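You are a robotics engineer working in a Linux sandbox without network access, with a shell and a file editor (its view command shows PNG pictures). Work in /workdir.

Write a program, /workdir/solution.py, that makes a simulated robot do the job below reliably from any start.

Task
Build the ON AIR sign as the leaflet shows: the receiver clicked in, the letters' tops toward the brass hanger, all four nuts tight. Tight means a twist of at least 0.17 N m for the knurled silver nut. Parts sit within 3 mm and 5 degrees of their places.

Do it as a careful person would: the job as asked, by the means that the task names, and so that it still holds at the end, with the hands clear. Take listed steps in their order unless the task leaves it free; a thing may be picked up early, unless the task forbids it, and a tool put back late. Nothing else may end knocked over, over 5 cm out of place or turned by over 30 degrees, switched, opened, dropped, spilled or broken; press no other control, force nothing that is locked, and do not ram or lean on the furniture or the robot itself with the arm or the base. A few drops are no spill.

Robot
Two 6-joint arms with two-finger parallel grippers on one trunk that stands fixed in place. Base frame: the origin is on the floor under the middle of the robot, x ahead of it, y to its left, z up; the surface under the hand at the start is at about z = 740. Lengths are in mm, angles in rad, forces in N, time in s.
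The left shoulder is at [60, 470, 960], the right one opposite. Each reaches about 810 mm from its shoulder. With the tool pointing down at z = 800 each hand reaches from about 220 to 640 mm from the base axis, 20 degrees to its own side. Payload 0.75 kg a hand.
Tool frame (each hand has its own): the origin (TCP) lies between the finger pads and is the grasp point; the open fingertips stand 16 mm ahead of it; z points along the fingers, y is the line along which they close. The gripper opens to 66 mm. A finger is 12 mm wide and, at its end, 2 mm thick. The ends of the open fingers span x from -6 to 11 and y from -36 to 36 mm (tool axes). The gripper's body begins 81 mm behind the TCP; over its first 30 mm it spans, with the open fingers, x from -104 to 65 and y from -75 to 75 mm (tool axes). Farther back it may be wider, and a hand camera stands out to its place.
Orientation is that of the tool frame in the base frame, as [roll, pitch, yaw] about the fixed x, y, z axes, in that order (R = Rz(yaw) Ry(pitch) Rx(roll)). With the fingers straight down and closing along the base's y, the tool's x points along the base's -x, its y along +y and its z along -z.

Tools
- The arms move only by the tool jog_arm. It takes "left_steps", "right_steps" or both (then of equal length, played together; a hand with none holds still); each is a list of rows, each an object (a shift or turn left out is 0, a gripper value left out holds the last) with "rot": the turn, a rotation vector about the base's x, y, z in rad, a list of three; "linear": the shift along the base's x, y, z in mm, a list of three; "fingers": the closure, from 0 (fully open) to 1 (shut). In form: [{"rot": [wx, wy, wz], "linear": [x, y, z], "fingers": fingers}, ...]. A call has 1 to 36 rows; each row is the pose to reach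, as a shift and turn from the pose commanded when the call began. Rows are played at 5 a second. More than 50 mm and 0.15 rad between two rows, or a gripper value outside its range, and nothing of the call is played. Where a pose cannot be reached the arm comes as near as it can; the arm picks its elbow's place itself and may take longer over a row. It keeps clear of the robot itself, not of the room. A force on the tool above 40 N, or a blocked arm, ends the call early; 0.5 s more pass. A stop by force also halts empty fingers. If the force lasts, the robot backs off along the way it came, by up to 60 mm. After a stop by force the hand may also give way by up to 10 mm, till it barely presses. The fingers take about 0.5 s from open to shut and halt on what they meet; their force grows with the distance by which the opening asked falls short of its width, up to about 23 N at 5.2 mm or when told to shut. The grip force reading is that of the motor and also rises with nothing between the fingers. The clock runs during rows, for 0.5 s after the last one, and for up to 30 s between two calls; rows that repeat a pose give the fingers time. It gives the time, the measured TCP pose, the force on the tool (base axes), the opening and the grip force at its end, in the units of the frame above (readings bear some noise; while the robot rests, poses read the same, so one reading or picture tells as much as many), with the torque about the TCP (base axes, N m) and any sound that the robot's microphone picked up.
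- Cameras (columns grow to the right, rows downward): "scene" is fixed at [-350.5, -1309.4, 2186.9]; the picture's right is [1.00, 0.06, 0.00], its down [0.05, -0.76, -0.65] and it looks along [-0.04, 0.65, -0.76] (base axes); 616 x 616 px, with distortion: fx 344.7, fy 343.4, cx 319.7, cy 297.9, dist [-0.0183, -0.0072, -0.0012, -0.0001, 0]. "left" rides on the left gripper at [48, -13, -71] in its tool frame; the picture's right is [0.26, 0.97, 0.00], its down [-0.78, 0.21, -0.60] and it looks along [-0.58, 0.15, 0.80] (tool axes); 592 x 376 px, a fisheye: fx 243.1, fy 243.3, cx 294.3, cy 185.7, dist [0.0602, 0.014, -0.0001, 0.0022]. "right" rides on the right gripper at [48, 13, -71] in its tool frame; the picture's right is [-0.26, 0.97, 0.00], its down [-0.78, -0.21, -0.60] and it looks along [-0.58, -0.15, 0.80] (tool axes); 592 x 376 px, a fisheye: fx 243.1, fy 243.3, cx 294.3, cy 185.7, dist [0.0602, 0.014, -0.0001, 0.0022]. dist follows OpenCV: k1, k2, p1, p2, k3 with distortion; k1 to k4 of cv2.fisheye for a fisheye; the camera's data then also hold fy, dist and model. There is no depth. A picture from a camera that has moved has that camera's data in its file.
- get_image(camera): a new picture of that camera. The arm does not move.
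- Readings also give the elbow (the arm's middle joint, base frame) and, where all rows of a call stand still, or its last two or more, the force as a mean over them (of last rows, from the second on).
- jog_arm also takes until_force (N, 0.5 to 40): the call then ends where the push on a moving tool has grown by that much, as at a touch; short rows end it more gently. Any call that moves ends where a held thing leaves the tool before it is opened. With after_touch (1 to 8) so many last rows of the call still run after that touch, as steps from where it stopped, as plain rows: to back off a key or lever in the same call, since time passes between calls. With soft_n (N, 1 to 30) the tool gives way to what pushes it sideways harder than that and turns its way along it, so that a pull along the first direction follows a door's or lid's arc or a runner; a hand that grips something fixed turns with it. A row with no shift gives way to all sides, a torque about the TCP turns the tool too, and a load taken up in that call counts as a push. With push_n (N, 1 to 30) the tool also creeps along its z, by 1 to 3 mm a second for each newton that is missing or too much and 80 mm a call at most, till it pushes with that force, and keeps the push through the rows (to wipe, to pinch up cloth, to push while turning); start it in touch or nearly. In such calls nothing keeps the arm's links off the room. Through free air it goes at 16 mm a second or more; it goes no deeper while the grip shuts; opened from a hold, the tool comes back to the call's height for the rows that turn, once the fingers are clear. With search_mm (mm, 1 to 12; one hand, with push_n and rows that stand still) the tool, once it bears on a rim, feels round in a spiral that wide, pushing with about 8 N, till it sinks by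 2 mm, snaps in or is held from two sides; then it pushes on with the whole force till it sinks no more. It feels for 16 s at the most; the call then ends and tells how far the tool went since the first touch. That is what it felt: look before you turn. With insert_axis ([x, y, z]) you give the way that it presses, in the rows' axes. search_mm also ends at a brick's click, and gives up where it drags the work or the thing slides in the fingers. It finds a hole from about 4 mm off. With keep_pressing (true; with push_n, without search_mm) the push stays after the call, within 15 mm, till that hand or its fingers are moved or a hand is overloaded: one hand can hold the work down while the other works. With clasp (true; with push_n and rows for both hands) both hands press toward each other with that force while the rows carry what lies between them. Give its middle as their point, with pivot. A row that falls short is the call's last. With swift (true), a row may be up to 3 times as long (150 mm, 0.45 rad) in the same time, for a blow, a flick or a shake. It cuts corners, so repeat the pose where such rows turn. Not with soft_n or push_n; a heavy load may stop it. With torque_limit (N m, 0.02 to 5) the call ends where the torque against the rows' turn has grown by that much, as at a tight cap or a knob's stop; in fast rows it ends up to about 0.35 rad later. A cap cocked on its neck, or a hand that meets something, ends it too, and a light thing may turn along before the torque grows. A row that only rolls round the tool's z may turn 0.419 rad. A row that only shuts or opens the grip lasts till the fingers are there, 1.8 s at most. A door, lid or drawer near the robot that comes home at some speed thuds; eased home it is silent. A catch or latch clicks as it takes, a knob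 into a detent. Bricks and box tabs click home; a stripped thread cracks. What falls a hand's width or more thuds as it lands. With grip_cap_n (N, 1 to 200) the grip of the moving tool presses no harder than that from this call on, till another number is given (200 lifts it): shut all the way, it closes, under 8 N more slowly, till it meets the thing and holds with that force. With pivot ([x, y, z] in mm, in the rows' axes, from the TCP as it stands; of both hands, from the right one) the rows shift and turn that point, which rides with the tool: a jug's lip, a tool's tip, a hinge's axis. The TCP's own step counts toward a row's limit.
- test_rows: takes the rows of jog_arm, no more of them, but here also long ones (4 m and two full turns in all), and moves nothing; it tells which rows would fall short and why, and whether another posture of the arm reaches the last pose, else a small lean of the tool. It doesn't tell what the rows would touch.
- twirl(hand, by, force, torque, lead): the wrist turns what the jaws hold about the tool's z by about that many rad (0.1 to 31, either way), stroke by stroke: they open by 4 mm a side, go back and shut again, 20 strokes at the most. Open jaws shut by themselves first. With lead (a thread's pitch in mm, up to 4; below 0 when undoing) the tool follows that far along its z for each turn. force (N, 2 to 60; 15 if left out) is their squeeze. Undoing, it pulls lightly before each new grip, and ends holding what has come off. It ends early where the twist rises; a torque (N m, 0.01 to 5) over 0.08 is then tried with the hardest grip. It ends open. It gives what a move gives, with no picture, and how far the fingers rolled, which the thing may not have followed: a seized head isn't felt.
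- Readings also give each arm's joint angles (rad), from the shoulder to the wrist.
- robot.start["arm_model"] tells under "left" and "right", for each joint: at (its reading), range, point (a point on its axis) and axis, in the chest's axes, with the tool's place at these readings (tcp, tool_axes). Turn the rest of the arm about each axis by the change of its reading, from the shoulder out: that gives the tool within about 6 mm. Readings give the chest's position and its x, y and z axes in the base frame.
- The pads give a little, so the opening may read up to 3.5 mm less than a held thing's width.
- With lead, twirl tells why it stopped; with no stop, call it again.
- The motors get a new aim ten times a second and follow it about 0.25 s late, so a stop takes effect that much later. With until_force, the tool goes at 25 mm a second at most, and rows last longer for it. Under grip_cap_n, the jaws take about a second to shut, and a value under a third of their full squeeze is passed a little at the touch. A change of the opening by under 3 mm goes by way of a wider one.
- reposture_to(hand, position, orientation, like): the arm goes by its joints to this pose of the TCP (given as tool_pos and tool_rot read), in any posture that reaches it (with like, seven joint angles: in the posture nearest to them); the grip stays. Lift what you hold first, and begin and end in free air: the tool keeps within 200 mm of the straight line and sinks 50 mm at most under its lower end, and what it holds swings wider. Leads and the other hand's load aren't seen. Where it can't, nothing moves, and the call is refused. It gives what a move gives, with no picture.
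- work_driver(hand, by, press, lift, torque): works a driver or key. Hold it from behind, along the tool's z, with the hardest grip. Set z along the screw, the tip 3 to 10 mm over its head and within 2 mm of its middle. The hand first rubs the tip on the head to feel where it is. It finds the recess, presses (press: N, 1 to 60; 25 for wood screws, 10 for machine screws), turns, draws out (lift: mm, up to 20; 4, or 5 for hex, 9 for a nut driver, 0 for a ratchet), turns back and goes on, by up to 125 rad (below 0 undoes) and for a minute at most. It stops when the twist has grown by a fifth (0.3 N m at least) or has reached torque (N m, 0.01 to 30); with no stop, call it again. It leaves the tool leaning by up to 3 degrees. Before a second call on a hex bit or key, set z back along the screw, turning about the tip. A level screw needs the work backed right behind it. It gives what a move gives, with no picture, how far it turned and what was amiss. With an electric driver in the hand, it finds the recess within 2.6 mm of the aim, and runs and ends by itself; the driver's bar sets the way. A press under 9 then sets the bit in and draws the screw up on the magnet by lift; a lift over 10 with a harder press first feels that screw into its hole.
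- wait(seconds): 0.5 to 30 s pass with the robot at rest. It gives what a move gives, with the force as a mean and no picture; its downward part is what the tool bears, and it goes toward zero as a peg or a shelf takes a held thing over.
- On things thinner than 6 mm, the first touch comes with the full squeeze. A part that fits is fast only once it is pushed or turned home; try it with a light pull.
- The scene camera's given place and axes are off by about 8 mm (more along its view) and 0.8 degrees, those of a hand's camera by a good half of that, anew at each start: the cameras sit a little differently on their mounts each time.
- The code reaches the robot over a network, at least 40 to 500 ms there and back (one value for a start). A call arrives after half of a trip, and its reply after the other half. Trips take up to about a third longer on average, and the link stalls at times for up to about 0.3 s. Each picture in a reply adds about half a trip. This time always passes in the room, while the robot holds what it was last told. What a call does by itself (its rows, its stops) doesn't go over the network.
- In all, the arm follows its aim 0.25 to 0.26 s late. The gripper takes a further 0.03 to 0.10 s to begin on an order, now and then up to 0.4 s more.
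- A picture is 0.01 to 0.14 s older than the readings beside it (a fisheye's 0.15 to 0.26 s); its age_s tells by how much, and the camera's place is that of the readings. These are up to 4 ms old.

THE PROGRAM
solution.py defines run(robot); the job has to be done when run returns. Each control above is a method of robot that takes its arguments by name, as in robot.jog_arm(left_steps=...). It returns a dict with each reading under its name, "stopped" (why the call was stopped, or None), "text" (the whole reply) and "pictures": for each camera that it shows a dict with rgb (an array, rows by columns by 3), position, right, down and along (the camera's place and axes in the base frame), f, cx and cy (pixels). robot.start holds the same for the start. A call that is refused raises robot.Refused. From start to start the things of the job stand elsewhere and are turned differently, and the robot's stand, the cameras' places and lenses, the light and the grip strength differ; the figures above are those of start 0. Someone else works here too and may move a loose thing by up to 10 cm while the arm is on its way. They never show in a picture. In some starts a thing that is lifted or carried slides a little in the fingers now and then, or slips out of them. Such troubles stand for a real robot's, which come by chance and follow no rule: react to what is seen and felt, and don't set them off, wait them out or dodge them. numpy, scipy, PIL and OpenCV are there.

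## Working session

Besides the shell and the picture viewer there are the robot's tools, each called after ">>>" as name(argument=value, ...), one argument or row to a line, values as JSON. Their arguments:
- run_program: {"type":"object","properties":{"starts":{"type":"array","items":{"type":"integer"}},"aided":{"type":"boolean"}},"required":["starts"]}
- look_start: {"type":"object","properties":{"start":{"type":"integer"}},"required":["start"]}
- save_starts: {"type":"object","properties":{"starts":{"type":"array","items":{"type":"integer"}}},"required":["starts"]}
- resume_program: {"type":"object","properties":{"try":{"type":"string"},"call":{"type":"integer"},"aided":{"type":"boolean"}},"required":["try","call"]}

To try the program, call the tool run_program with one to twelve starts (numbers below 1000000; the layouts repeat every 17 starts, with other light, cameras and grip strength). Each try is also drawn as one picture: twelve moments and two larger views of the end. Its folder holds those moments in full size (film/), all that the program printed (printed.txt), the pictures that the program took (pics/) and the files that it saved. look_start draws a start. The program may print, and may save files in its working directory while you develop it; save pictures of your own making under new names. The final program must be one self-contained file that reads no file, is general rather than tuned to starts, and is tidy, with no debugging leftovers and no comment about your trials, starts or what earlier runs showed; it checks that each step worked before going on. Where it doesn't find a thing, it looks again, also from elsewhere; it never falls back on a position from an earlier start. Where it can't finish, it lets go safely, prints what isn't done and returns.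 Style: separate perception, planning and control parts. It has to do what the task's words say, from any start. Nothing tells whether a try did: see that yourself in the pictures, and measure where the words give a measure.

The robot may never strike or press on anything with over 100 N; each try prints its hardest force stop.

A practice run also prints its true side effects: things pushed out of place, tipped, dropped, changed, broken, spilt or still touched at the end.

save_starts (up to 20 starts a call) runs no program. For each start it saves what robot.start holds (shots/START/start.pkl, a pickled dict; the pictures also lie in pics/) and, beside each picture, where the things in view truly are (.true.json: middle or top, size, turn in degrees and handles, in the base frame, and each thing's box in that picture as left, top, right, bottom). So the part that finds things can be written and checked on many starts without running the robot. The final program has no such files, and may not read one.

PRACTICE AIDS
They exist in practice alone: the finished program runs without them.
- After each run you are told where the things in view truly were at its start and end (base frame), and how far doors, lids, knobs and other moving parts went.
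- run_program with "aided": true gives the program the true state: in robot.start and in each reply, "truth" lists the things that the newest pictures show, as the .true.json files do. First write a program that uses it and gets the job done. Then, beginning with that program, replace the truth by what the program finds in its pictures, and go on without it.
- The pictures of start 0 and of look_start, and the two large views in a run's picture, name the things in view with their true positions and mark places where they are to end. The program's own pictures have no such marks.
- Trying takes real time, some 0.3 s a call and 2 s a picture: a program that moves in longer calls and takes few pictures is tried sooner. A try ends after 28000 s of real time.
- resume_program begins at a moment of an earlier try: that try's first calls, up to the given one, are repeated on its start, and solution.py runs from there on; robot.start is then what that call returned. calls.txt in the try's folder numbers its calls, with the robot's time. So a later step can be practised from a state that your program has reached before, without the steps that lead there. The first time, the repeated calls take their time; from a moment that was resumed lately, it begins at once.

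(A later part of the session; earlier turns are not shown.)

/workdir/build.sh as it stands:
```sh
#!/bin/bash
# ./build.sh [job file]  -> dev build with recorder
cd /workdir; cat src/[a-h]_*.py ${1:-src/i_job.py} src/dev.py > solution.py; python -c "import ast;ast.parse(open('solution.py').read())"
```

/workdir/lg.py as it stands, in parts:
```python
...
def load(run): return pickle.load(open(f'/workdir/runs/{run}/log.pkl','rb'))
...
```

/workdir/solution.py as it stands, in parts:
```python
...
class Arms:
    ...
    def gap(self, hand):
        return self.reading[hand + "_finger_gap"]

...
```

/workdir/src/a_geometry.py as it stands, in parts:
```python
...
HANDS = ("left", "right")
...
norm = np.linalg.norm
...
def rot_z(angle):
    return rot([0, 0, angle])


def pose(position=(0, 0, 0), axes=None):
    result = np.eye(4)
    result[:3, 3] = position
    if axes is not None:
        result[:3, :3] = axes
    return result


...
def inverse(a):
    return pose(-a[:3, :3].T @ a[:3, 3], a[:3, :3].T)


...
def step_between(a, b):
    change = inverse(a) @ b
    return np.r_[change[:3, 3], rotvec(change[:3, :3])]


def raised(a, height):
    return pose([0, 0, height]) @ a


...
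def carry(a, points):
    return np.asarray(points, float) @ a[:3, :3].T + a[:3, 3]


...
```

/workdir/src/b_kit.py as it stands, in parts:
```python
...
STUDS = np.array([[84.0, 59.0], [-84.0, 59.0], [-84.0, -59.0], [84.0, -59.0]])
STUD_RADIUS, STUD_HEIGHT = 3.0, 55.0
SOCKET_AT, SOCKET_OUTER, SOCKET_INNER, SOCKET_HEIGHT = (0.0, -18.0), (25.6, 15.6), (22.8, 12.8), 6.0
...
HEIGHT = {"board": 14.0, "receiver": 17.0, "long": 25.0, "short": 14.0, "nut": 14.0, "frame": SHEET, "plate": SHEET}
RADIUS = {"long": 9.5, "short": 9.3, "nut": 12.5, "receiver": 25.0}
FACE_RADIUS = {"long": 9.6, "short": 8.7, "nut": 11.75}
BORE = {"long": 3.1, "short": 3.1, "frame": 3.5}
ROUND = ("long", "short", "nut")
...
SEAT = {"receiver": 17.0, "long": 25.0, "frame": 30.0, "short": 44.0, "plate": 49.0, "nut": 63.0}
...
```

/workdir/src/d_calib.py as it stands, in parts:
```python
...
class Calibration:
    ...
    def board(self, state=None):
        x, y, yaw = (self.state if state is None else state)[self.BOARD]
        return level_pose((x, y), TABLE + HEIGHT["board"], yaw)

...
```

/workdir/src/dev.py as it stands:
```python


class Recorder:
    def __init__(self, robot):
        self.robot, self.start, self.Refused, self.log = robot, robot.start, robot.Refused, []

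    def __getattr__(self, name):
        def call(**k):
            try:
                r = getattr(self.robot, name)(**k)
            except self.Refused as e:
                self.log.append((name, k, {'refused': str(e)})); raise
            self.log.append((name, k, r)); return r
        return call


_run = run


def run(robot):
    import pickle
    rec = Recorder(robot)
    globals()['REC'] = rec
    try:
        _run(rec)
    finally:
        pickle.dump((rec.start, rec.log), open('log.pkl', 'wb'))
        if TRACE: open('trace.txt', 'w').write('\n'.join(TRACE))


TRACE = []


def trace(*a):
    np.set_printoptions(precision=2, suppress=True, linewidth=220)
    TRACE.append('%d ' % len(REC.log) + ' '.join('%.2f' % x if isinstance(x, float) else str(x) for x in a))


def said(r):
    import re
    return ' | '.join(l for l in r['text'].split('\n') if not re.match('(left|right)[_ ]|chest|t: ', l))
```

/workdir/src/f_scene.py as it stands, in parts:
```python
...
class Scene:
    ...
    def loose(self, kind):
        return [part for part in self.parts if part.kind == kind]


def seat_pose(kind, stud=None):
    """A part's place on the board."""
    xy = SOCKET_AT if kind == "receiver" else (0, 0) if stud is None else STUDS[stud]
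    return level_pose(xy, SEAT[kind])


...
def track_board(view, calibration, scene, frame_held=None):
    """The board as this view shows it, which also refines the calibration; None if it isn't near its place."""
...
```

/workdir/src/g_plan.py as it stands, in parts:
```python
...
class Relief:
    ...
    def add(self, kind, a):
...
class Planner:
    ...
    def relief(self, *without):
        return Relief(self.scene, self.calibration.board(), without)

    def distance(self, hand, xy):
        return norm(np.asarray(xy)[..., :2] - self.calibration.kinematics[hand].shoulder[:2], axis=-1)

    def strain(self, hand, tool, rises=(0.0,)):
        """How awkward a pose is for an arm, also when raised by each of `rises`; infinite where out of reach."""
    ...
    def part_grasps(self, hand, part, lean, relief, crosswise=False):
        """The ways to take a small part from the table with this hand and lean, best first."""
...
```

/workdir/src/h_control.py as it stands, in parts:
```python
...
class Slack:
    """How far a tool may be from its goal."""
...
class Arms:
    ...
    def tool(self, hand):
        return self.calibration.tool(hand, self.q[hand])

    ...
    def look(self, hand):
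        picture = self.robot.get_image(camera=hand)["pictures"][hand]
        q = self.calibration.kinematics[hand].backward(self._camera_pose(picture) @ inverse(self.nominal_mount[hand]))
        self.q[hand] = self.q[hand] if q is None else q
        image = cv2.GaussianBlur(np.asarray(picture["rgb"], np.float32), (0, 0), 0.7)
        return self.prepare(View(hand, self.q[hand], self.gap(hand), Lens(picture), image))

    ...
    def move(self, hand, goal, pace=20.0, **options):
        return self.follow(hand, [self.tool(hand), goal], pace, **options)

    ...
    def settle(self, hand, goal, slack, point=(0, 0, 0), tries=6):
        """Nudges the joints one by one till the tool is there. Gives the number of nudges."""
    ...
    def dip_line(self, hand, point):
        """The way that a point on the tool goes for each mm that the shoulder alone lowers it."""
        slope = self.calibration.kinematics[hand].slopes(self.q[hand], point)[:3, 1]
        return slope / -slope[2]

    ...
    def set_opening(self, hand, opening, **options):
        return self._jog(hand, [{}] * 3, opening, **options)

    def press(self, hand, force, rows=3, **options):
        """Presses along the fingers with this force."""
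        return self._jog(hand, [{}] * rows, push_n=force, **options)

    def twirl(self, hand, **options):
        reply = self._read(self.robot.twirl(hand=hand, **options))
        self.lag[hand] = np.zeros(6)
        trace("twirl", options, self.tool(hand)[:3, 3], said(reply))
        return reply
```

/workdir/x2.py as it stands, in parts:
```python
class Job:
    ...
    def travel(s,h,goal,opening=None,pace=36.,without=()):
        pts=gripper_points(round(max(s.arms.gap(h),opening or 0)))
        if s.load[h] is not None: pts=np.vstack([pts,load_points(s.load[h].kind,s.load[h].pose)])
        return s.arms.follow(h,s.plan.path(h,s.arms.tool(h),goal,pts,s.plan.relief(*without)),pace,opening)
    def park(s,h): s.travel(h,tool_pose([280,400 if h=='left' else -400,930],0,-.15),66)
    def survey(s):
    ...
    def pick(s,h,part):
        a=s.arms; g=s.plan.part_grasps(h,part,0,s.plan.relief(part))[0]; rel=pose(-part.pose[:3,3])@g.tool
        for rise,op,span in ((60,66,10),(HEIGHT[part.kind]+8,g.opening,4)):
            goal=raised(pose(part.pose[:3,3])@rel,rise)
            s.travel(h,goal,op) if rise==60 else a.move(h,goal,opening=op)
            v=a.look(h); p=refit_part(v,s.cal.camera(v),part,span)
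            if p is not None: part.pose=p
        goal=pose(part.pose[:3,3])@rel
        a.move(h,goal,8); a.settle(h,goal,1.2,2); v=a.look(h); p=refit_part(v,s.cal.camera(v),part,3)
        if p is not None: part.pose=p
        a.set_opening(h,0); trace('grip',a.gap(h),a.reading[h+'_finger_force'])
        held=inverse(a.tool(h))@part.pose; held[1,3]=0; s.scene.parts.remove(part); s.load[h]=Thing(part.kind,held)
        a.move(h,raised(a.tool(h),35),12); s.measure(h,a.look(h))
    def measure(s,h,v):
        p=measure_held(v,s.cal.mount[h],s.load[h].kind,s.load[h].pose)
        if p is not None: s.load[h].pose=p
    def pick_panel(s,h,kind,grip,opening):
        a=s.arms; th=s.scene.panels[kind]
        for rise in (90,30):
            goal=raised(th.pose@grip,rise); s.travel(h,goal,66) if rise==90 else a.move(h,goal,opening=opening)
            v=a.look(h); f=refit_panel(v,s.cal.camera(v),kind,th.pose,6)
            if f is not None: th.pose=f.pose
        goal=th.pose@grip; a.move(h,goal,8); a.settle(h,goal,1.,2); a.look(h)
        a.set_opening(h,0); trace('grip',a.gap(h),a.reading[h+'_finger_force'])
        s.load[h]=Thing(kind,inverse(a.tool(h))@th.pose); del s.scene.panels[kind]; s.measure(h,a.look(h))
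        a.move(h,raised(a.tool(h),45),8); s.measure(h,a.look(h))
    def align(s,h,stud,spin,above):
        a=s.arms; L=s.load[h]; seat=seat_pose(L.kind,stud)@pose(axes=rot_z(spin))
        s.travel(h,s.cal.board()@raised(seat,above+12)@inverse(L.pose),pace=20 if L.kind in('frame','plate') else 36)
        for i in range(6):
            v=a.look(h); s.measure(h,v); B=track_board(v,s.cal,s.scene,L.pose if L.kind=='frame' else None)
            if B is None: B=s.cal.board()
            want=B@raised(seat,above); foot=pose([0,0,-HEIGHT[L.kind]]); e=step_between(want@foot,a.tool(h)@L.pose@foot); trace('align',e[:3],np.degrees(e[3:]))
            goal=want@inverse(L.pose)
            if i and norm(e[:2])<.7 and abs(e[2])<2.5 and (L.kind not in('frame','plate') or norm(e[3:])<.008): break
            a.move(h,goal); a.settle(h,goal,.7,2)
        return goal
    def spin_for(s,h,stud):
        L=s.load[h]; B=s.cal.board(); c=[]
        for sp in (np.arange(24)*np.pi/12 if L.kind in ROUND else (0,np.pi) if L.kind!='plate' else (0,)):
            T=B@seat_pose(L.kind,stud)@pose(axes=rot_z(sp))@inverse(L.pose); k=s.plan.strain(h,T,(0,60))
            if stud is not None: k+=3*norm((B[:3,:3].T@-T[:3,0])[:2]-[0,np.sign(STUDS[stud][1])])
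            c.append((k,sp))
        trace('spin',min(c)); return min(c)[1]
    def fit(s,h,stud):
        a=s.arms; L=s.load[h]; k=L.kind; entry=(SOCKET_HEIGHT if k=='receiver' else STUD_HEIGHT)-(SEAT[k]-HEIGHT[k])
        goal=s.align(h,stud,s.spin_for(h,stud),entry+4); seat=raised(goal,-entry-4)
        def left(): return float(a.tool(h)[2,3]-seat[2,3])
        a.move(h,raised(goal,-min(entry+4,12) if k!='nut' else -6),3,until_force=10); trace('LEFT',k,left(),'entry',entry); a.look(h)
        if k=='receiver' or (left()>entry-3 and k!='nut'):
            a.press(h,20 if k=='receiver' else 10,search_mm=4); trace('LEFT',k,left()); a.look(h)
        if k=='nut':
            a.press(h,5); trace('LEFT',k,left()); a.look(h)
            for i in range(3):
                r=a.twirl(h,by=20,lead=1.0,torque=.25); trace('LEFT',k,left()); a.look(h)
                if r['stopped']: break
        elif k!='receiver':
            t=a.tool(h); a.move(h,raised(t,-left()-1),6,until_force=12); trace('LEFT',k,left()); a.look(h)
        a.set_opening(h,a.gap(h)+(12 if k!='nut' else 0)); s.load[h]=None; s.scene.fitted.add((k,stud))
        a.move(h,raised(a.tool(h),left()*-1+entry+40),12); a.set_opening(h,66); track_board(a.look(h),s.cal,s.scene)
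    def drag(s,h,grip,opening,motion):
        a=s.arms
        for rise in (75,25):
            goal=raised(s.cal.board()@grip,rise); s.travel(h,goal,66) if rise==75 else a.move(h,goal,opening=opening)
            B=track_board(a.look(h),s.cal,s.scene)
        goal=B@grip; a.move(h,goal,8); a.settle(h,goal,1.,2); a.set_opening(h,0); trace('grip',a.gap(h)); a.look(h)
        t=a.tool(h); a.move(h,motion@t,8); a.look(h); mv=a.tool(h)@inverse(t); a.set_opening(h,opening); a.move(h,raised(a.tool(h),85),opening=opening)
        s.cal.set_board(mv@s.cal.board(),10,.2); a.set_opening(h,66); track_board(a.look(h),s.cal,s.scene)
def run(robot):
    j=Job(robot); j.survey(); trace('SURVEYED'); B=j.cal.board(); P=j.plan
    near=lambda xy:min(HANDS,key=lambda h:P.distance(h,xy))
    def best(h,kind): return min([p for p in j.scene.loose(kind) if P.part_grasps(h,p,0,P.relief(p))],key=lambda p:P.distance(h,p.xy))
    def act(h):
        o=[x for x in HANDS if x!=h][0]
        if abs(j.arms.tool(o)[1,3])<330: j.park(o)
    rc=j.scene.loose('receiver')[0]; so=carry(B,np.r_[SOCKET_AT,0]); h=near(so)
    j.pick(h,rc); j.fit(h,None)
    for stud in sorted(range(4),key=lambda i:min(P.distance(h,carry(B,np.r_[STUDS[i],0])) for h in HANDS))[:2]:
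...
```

View /workdir/tmp/a.png

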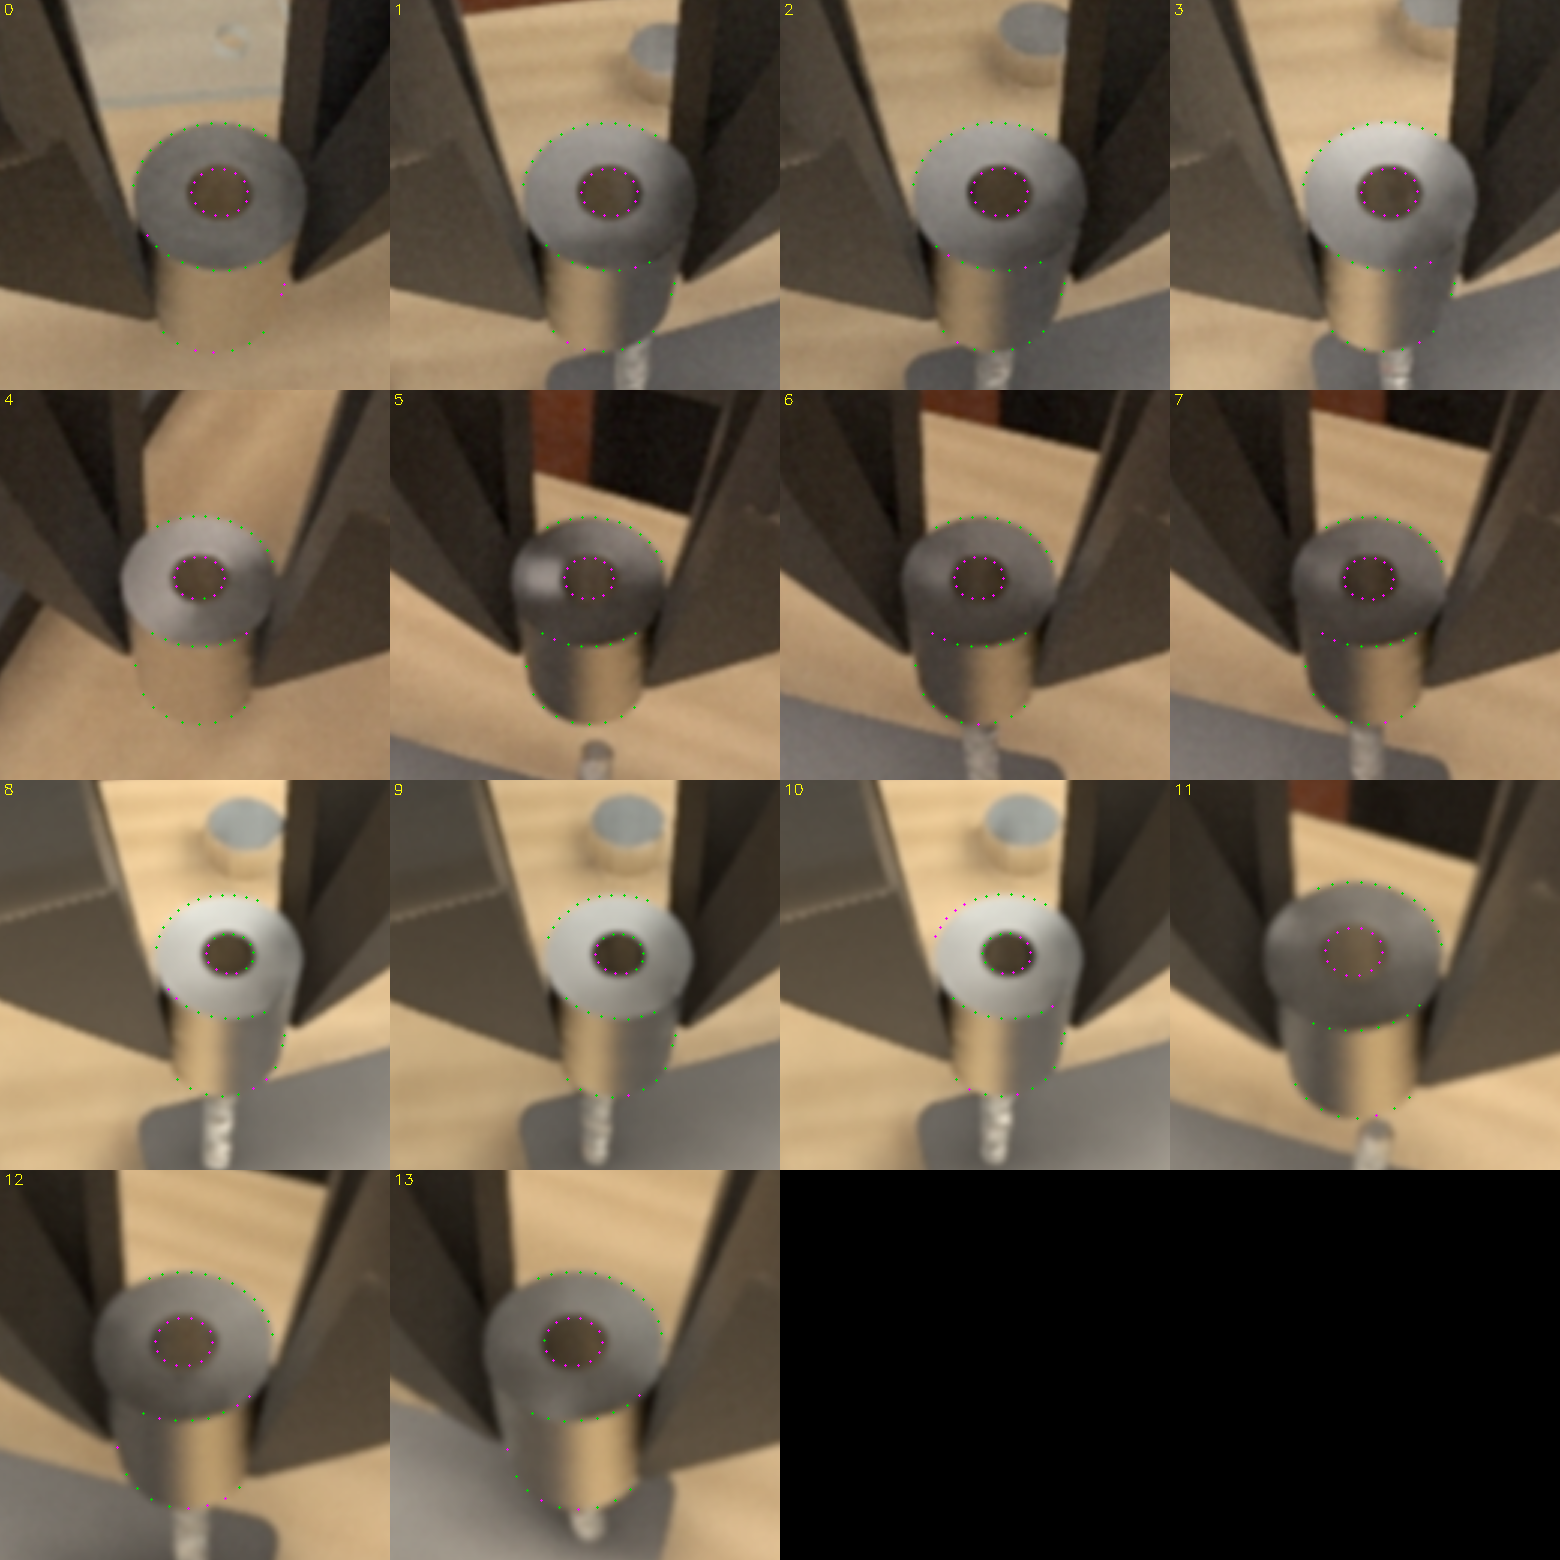

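```bash
cd /workdir && sed -i 's/BORE = {"long": 3.1, "short": 3.1, "frame": 3.5}/BORE = {"long": 3.4, "short": 3.4, "frame": 3.5}/; s/FACE_RADIUS = {"long": 9.6/FACE_RADIUS = {"long": 9.55/' src/b_kit.py && python - <<'E'
s=open('x2.py').read()
a=s.index('    def align(')
s=s[:a]+'''    def spin_for(s,h,stud):
        L=s.load[h]; B=s.cal.board(); c=[]
        for sp in (np.arange(24)*np.pi/12 if L.kind in ROUND else (0,np.pi) if L.kind!='plate' else (0,)):
            T=B@seat_pose(L.kind,stud)@pose(axes=rot_z(sp))@inverse(L.pose); k=s.plan.strain(h,T,(0,60))
            if stud is not None: k+=3*norm((B[:3,:3].T@-T[:3,0])[:2]-[0,np.sign(STUDS[stud][1])])
            c.append((k,sp))
        trace('spin',min(c)); return min(c)[1]
    def sight(s,h):
        a=s.arms; L=s.load[h]; v=a.look(h); s.measure(h,v); B=track_board(v,s.cal,s.scene,L.pose if L.kind=='frame' else None)
        return s.cal.board() if B is None else B
    def trials(s,h,stud,n,scatter):
        a=s.arms; L=s.load[h]; k=L.kind; entry=(SOCKET_HEIGHT if k=='receiver' else STUD_HEIGHT)-(SEAT[k]-HEIGHT[k])
        seat=raised(seat_pose(k,stud)@pose(axes=rot_z(s.spin_for(h,stud))),entry); foot=pose([0,0,-HEIGHT[k]])
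        s.travel(h,s.cal.board()@raised(seat,20)@inverse(L.pose),pace=20 if k in('frame','plate') else 36)
        slack=Slack(.35,1.2,.012,.02 if k in ROUND else .008 if k=='receiver' else .003); rng=np.random.default_rng(int(a.reading['t']*10))
        B=s.sight(h); a.move(h,B@raised(seat,5)@inverse(L.pose))
        for i in range(n):
            off=rng.uniform(-scatter,scatter,2)*(i<n-1)
            for t in range(4):
                B=s.sight(h); pt=(L.pose@foot)[:3,3]; line=a.dip_line(h,pt)
                goal=pose(-3*line)@B@seat@pose([*off,0])@inverse(L.pose)
                if a.settle(h,goal,slack,pt)==0: break
            p=a.tool(h)@L.pose@foot; p0=pose((p[2,3]-(B@seat@foot)[2,3])*line)@p; e=step_between(B@seat@foot,p0); hgt=p[2,3]-(B@seat@foot)[2,3]
            a.dip(h,hgt+7,pt); e2=step_between(B@seat@foot,a.tool(h)@L.pose@foot); F=a.reading[h+'_wrist_force']
            old=L.pose; B2=s.sight(h); e3=step_between(B2@seat@foot,a.tool(h)@L.pose@foot)
            R=(inverse(B@seat)@a.tool(h))[:3,:3].T
            trace('TRIAL',k,h,t,'aim',(R@e[:3])[:2],'yaw %.2f'%np.degrees(e[5]),'h %.1f'%hgt,'sank %.1f %.1f'%(-e2[2],-e3[2]),'end',(R@e3[:3])[:2],'Fz',F[2],'board',step_between(B,B2)[:2],'slip',step_between(old,L.pose)[:3],np.degrees(step_between(old,L.pose)[3:]))
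            if i<n-1: a.dip(h,-(4-e2[2]),pt)
        return B2@raised(seat,-entry)@inverse(L.pose)
    def release(s,h,stud,room=12):
        a=s.arms; k=s.load[h].kind
        a.set_opening(h,a.gap(h)+room); s.load[h]=None; s.scene.fitted.add((k,stud)); t=a.tool(h)
        a.move(h,raised(t,850-t[2,3]),12); a.set_opening(h,66); track_board(a.look(h),s.cal,s.scene)
def run(robot):
    j=Job(robot); j.survey(); trace('SURVEYED'); B=j.cal.board(); P=j.plan; a=j.arms
    near=lambda xy:min(HANDS,key=lambda h:P.distance(h,xy))
    def best(h,kind): return min([p for p in j.scene.loose(kind) if P.part_grasps(h,p,0,P.relief(p))],key=lambda p:P.distance(h,p.xy))
    def act(h):
        o=[x for x in HANDS if x!=h][0]
        if abs(j.arms.tool(o)[1,3])<330: j.park(o)
    rc=j.scene.loose('receiver')[0]; so=carry(B,np.r_[SOCKET_AT,0]); h=near(so)
    j.pick(h,rc); g=j.trials(h,None,8,1.3)
    for f in (8,16,28): a.press(h,f,8); trace('LEFT',f,a.tool(h)[2,3]-g[2,3]); a.look(h)
    j.release(h,None)
    for n,stud in enumerate(sorted(range(4),key=lambda i:min(P.distance(h,carry(B,np.r_[STUDS[i],0])) for h in HANDS))[:2]):
        h=near(carry(B,np.r_[STUDS[stud],0])); act(h); j.pick(h,best(h,('long','short')[n])); g=j.trials(h,stud,8,1.8)
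        if a.tool(h)[2,3]-g[2,3]>(52,22)[n]: a.press(h,10,search_mm=4)
        a.move(h,raised(g,-30*n-2),8); j.release(h,stud)
        if n==0: nut=h,stud
    h,stud=nut; act(h); j.pick(h,best(h,'nut')); g=j.trials(h,stud,5,1.5)
    a.press(h,5); trace('LEFT',a.tool(h)[2,3]-g[2,3]); a.look(h)
    for i in range(3):
        r=a.twirl(h,by=20,lead=1.0,torque=.25); trace('LEFT',a.tool(h)[2,3]-g[2,3]); a.look(h)
    j.release(h,stud,0)
'''
s=s.replace("a.settle(h,goal,1.2,2)","a.settle(h,goal,Slack(.8,1,.02,.03))").replace("a.settle(h,goal,1.,2)","a.settle(h,goal,Slack(.8,1,.015,.01))")
open('x3.py','w').write(s)
E
./build.sh x3.py
```

```text
(no output)
```

>>> run_program(
  starts=[6,23,40,57],
  aided=true,
)

```text
start 6: the program ran to its end; ended at 1404 s after 800 calls; force stops 1, the hardest at 40 N; side effects: none; picture: runs/007_start6/film.png
truly, at the start (base frame, mm): studded back board middle [418.0, -42.0, 774.0], turned -83.0 degrees; gold frame middle [495.0, 240.0, 757.0], turned -90.0 degrees; lettered clear plate middle [432.0, -396.0, 759.0], turned 87.0 degrees; long silver spacer middle [555.0, -24.0, 752.0], turned 22.0 degrees; short black spacer middle [254.0, 118.0, 747.0], turned 169.0 degrees; long silver spacer middle [543.0, -169.0, 752.0], turned 105.0 degrees; short black spacer middle [487.0, -193.0, 747.0], turned 16.0 degrees; long silver spacer middle [292.0, -40.0, 752.0], turned -114.0 degrees; short black spacer middle [334.0, 217.0, 747.0], turned 94.0 degrees; long silver spacer middle [294.0, -451.0, 752.0], turned 52.0 degrees; short black spacer middle [341.0, -201.0, 747.0], turned -171.0 degrees; white receiver middle [274.0, 24.0, 748.0], turned -11.0 degrees; knurled silver nut middle [320.0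, 372.0, 747.0], turned 48.0 degrees; knurled silver nut middle [250.0, -102.0, 747.0], turned 139.0 degrees; knurled silver nut middle [299.0, 275.0, 747.0], turned 126.0 degrees; knurled silver nut middle [248.0, -337.0, 747.0], turned -118.0 degrees
truly, at the end (base frame, mm): studded back board middle [426.0, -50.0, 774.0], turned -84.0 degrees; gold frame middle [495.0, 240.0, 757.0], turned -90.0 degrees; lettered clear plate middle [432.0, -396.0, 759.0], turned 87.0 degrees; short black spacer middle [487.0, -193.0, 747.0], turned 16.0 degrees; long silver spacer middle [292.0, -40.0, 752.0], turned -114.0 degrees; short black spacer middle [347.0, 26.0, 761.0], turned -24.0 degrees; long silver spacer middle [364.0, -141.0, 766.0], turned -128.0 degrees; short black spacer middle [341.0, -201.0, 747.0], turned -171.0 degrees; white receiver middle [396.0, -53.0, 763.0], turned 96.0 degrees; knurled silver nut middle [320.0, 372.0, 747.0], turned 48.0 degrees; knurled silver nut middle [250.0, -102.0, 747.0], turned 139.0 degrees; knurled silver nut middle [299.0, 275.0, 747.0], turned 126.0 degrees; knurled silver nut middle [364.0, -140.0, 814.0], turned 53.0 degrees; shipping label middle [458.0, 605.0, 815.0], turned -90.0 degrees; label feeder middle [496.0, 605.0, 777.0], turned -90.0 degrees; studio sign leaflet middle [720.0, 4.0, 873.0], turned -97.0 degrees
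truly, parts that move: teal mailer right inner wall turns from 90 (shut) to 0 (open) degrees: 0 at the start, 0 to 0 on the way, 0 at the end; teal mailer right wall top turns from 90 (shut) to 0 (open) degrees: 0 at the start, 0 to 0 on the way, 0 at the end

start 23: the program ran to its end; ended at 1213 s after 709 calls; force stops 2, the hardest at 53 N; side effects: none; picture: runs/007_start23/film.png
truly, at the start (base frame, mm): studded back board middle [418.0, -42.0, 774.0], turned -83.0 degrees; gold frame middle [495.0, 240.0, 757.0], turned -90.0 degrees; lettered clear plate middle [432.0, -396.0, 759.0], turned 87.0 degrees; long silver spacer middle [555.0, -24.0, 752.0], turned 22.0 degrees; short black spacer middle [254.0, 118.0, 747.0], turned 169.0 degrees; long silver spacer middle [543.0, -169.0, 752.0], turned 105.0 degrees; short black spacer middle [487.0, -193.0, 747.0], turned 16.0 degrees; long silver spacer middle [292.0, -40.0, 752.0], turned -114.0 degrees; short black spacer middle [334.0, 216.0, 747.0], turned 94.0 degrees; long silver spacer middle [294.0, -451.0, 752.0], turned 52.0 degrees; short black spacer middle [341.0, -201.0, 747.0], turned -171.0 degrees; white receiver middle [274.0, 24.0, 748.0], turned -11.0 degrees; knurled silver nut middle [320.0, 372.0, 747.0], turned 48.0 degrees; knurled silver nut middle [250.0, -102.0, 747.0], turned 139.0 degrees; knurled silver nut middle [299.0, 275.0, 747.0], turned 126.0 degrees; knurled silver nut middle [248.0, -337.0, 747.0], turned -118.0 degrees
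truly, at the end (base frame, mm): studded back board middle [413.0, -43.0, 774.0], turned -81.0 degrees; gold frame middle [495.0, 240.0, 757.0], turned -90.0 degrees; lettered clear plate middle [432.0, -396.0, 759.0], turned 87.0 degrees; short black spacer middle [254.0, 118.0, 747.0], turned 169.0 degrees; long silver spacer middle [543.0, -169.0, 752.0], turned 105.0 degrees; short black spacer middle [487.0, -193.0, 747.0], turned 16.0 degrees; long silver spacer middle [292.0, -40.0, 752.0], turned -114.0 degrees; short black spacer middle [310.0, -69.0, 749.0], turned 41.0 degrees; long silver spacer middle [357.0, -138.0, 766.0], turned -122.0 degrees; short black spacer middle [341.0, -201.0, 747.0], turned -171.0 degrees; white receiver middle [383.0, -43.0, 765.0], turned 99.0 degrees; knurled silver nut middle [250.0, -102.0, 747.0], turned 139.0 degrees; knurled silver nut middle [299.0, 275.0, 747.0], turned 126.0 degrees; knurled silver nut middle [356.0, -137.0, 814.0], turned 127.0 degrees; shipping label middle [458.0, 605.0, 815.0], turned -90.0 degrees; label feeder middle [496.0, 605.0, 777.0], turned -90.0 degrees
truly, parts that move: teal mailer right inner wall turns from 90 (shut) to 0 (open) degrees: 0 at the start, 0 to 0 on the way, 0 at the end; teal mailer right wall top turns from 90 (shut) to 0 (open) degrees: 0 at the start, 0 to 0 on the way, 0 at the end

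start 40: the program ran to its end; ended at 1571 s after 777 calls; force stops 1, the hardest at 40 N; side effects: none; picture: runs/007_start40/film.png
truly, at the start (base frame, mm): studded back board middle [418.0, -42.0, 774.0], turned -83.0 degrees; gold frame middle [495.0, 240.0, 757.0], turned -90.0 degrees; lettered clear plate middle [432.0, -396.0, 759.0], turned 87.0 degrees; long silver spacer middle [555.0, -24.0, 752.0], turned 22.0 degrees; short black spacer middle [254.0, 118.0, 747.0], turned 169.0 degrees; long silver spacer middle [543.0, -169.0, 752.0], turned 105.0 degrees; short black spacer middle [487.0, -193.0, 747.0], turned 16.0 degrees; long silver spacer middle [292.0, -40.0, 752.0], turned -114.0 degrees; short black spacer middle [334.0, 216.0, 747.0], turned 94.0 degrees; long silver spacer middle [294.0, -451.0, 752.0], turned 52.0 degrees; short black spacer middle [341.0, -201.0, 747.0], turned -171.0 degrees; white receiver middle [274.0, 24.0, 748.0], turned -11.0 degrees; knurled silver nut middle [320.0, 372.0, 747.0], turned 48.0 degrees; knurled silver nut middle [250.0, -102.0, 747.0], turned 139.0 degrees; knurled silver nut middle [299.0, 275.0, 747.0], turned 126.0 degrees; knurled silver nut middle [248.0, -337.0, 747.0], turned -118.0 degrees
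truly, at the end (base frame, mm): studded back board middle [410.0, -39.0, 774.0], turned -81.0 degrees; gold frame middle [495.0, 240.0, 757.0], turned -90.0 degrees; lettered clear plate middle [432.0, -396.0, 759.0], turned 87.0 degrees; short black spacer middle [254.0, 118.0, 747.0], turned 169.0 degrees; long silver spacer middle [543.0, -169.0, 752.0], turned 105.0 degrees; short black spacer middle [487.0, -193.0, 747.0], turned 16.0 degrees; long silver spacer middle [292.0, -40.0, 752.0], turned -114.0 degrees; short black spacer middle [328.0, 33.0, 761.0], turned -32.0 degrees; long silver spacer middle [352.0, -133.0, 766.0], turned -176.0 degrees; short black spacer middle [341.0, -201.0, 747.0], turned -171.0 degrees; white receiver middle [380.0, -38.0, 765.0], turned 99.0 degrees; knurled silver nut middle [320.0, 372.0, 747.0], turned 48.0 degrees; knurled silver nut middle [250.0, -102.0, 747.0], turned 139.0 degrees; knurled silver nut middle [299.0, 275.0, 747.0], turned 126.0 degrees; knurled silver nut middle [353.0, -133.0, 814.0], turned 10.0 degrees; shipping label middle [458.0, 605.0, 815.0], turned -90.0 degrees
truly, parts that move: teal mailer right inner wall turns from 90 (shut) to 0 (open) degrees: 0 at the start, 0 to 0 on the way, 0 at the end; teal mailer right wall top turns from 90 (shut) to 0 (open) degrees: 0 at the start, 0 to 0 on the way, 0 at the end

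start 57: the program ran to its end; ended at 1652 s after 890 calls; force stops 1, the hardest at 40 N; side effects: none; picture: runs/007_start57/film.png
truly, at the start (base frame, mm): studded back board middle [418.0, -42.0, 774.0], turned -83.0 degrees; gold frame middle [495.0, 240.0, 757.0], turned -90.0 degrees; lettered clear plate middle [432.0, -396.0, 759.0], turned 87.0 degrees; long silver spacer middle [555.0, -24.0, 752.0], turned 22.0 degrees; short black spacer middle [254.0, 118.0, 747.0], turned 169.0 degrees; short black spacer middle [487.0, -193.0, 747.0], turned 16.0 degrees; long silver spacer middle [292.0, -40.0, 752.0], turned -114.0 degrees; short black spacer middle [334.0, 216.0, 747.0], turned 94.0 degrees; long silver spacer middle [294.0, -451.0, 752.0], turned 52.0 degrees; short black spacer middle [341.0, -201.0, 747.0], turned -171.0 degrees; white receiver middle [274.0, 24.0, 748.0], turned -11.0 degrees; knurled silver nut middle [320.0, 372.0, 747.0], turned 48.0 degrees; knurled silver nut middle [250.0, -102.0, 747.0], turned 139.0 degrees; knurled silver nut middle [299.0, 275.0, 747.0], turned 126.0 degrees; knurled silver nut middle [248.0, -337.0, 747.0], turned -118.0 degrees; studio sign leaflet middle [720.0, 4.0, 873.0], turned -97.0 degrees
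truly, at the end (base frame, mm): studded back board middle [416.0, -37.0, 774.0], turned -83.0 degrees; gold frame middle [495.0, 240.0, 757.0], turned -90.0 degrees; lettered clear plate middle [432.0, -396.0, 759.0], turned 87.0 degrees; long silver spacer middle [543.0, -169.0, 752.0], turned 105.0 degrees; short black spacer middle [487.0, -193.0, 747.0], turned 16.0 degrees; long silver spacer middle [292.0, -40.0, 752.0], turned -114.0 degrees; short black spacer middle [335.0, 38.0, 761.0], turned -34.0 degrees; long silver spacer middle [356.0, -130.0, 766.0], turned 8.0 degrees; short black spacer middle [341.0, -201.0, 747.0], turned -171.0 degrees; white receiver middle [386.0, -40.0, 764.0], turned 97.0 degrees; knurled silver nut middle [320.0, 372.0, 747.0], turned 48.0 degrees; knurled silver nut middle [250.0, -102.0, 747.0], turned 139.0 degrees; knurled silver nut middle [299.0, 275.0, 747.0], turned 126.0 degrees; knurled silver nut middle [356.0, -129.0, 813.0], turned -127.0 degrees; shipping label middle [458.0, 605.0, 815.0], turned -90.0 degrees; label feeder middle [496.0, 605.0, 777.0], turned -90.0 degrees
truly, parts that move: teal mailer right inner wall turns from 90 (shut) to 0 (open) degrees: 0 at the start, 0 to 0 on the way, 0 at the end; teal mailer right wall top turns from 90 (shut) to 0 (open) degrees: 0 at the start, 0 to 0 on the way, 0 at the end
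```

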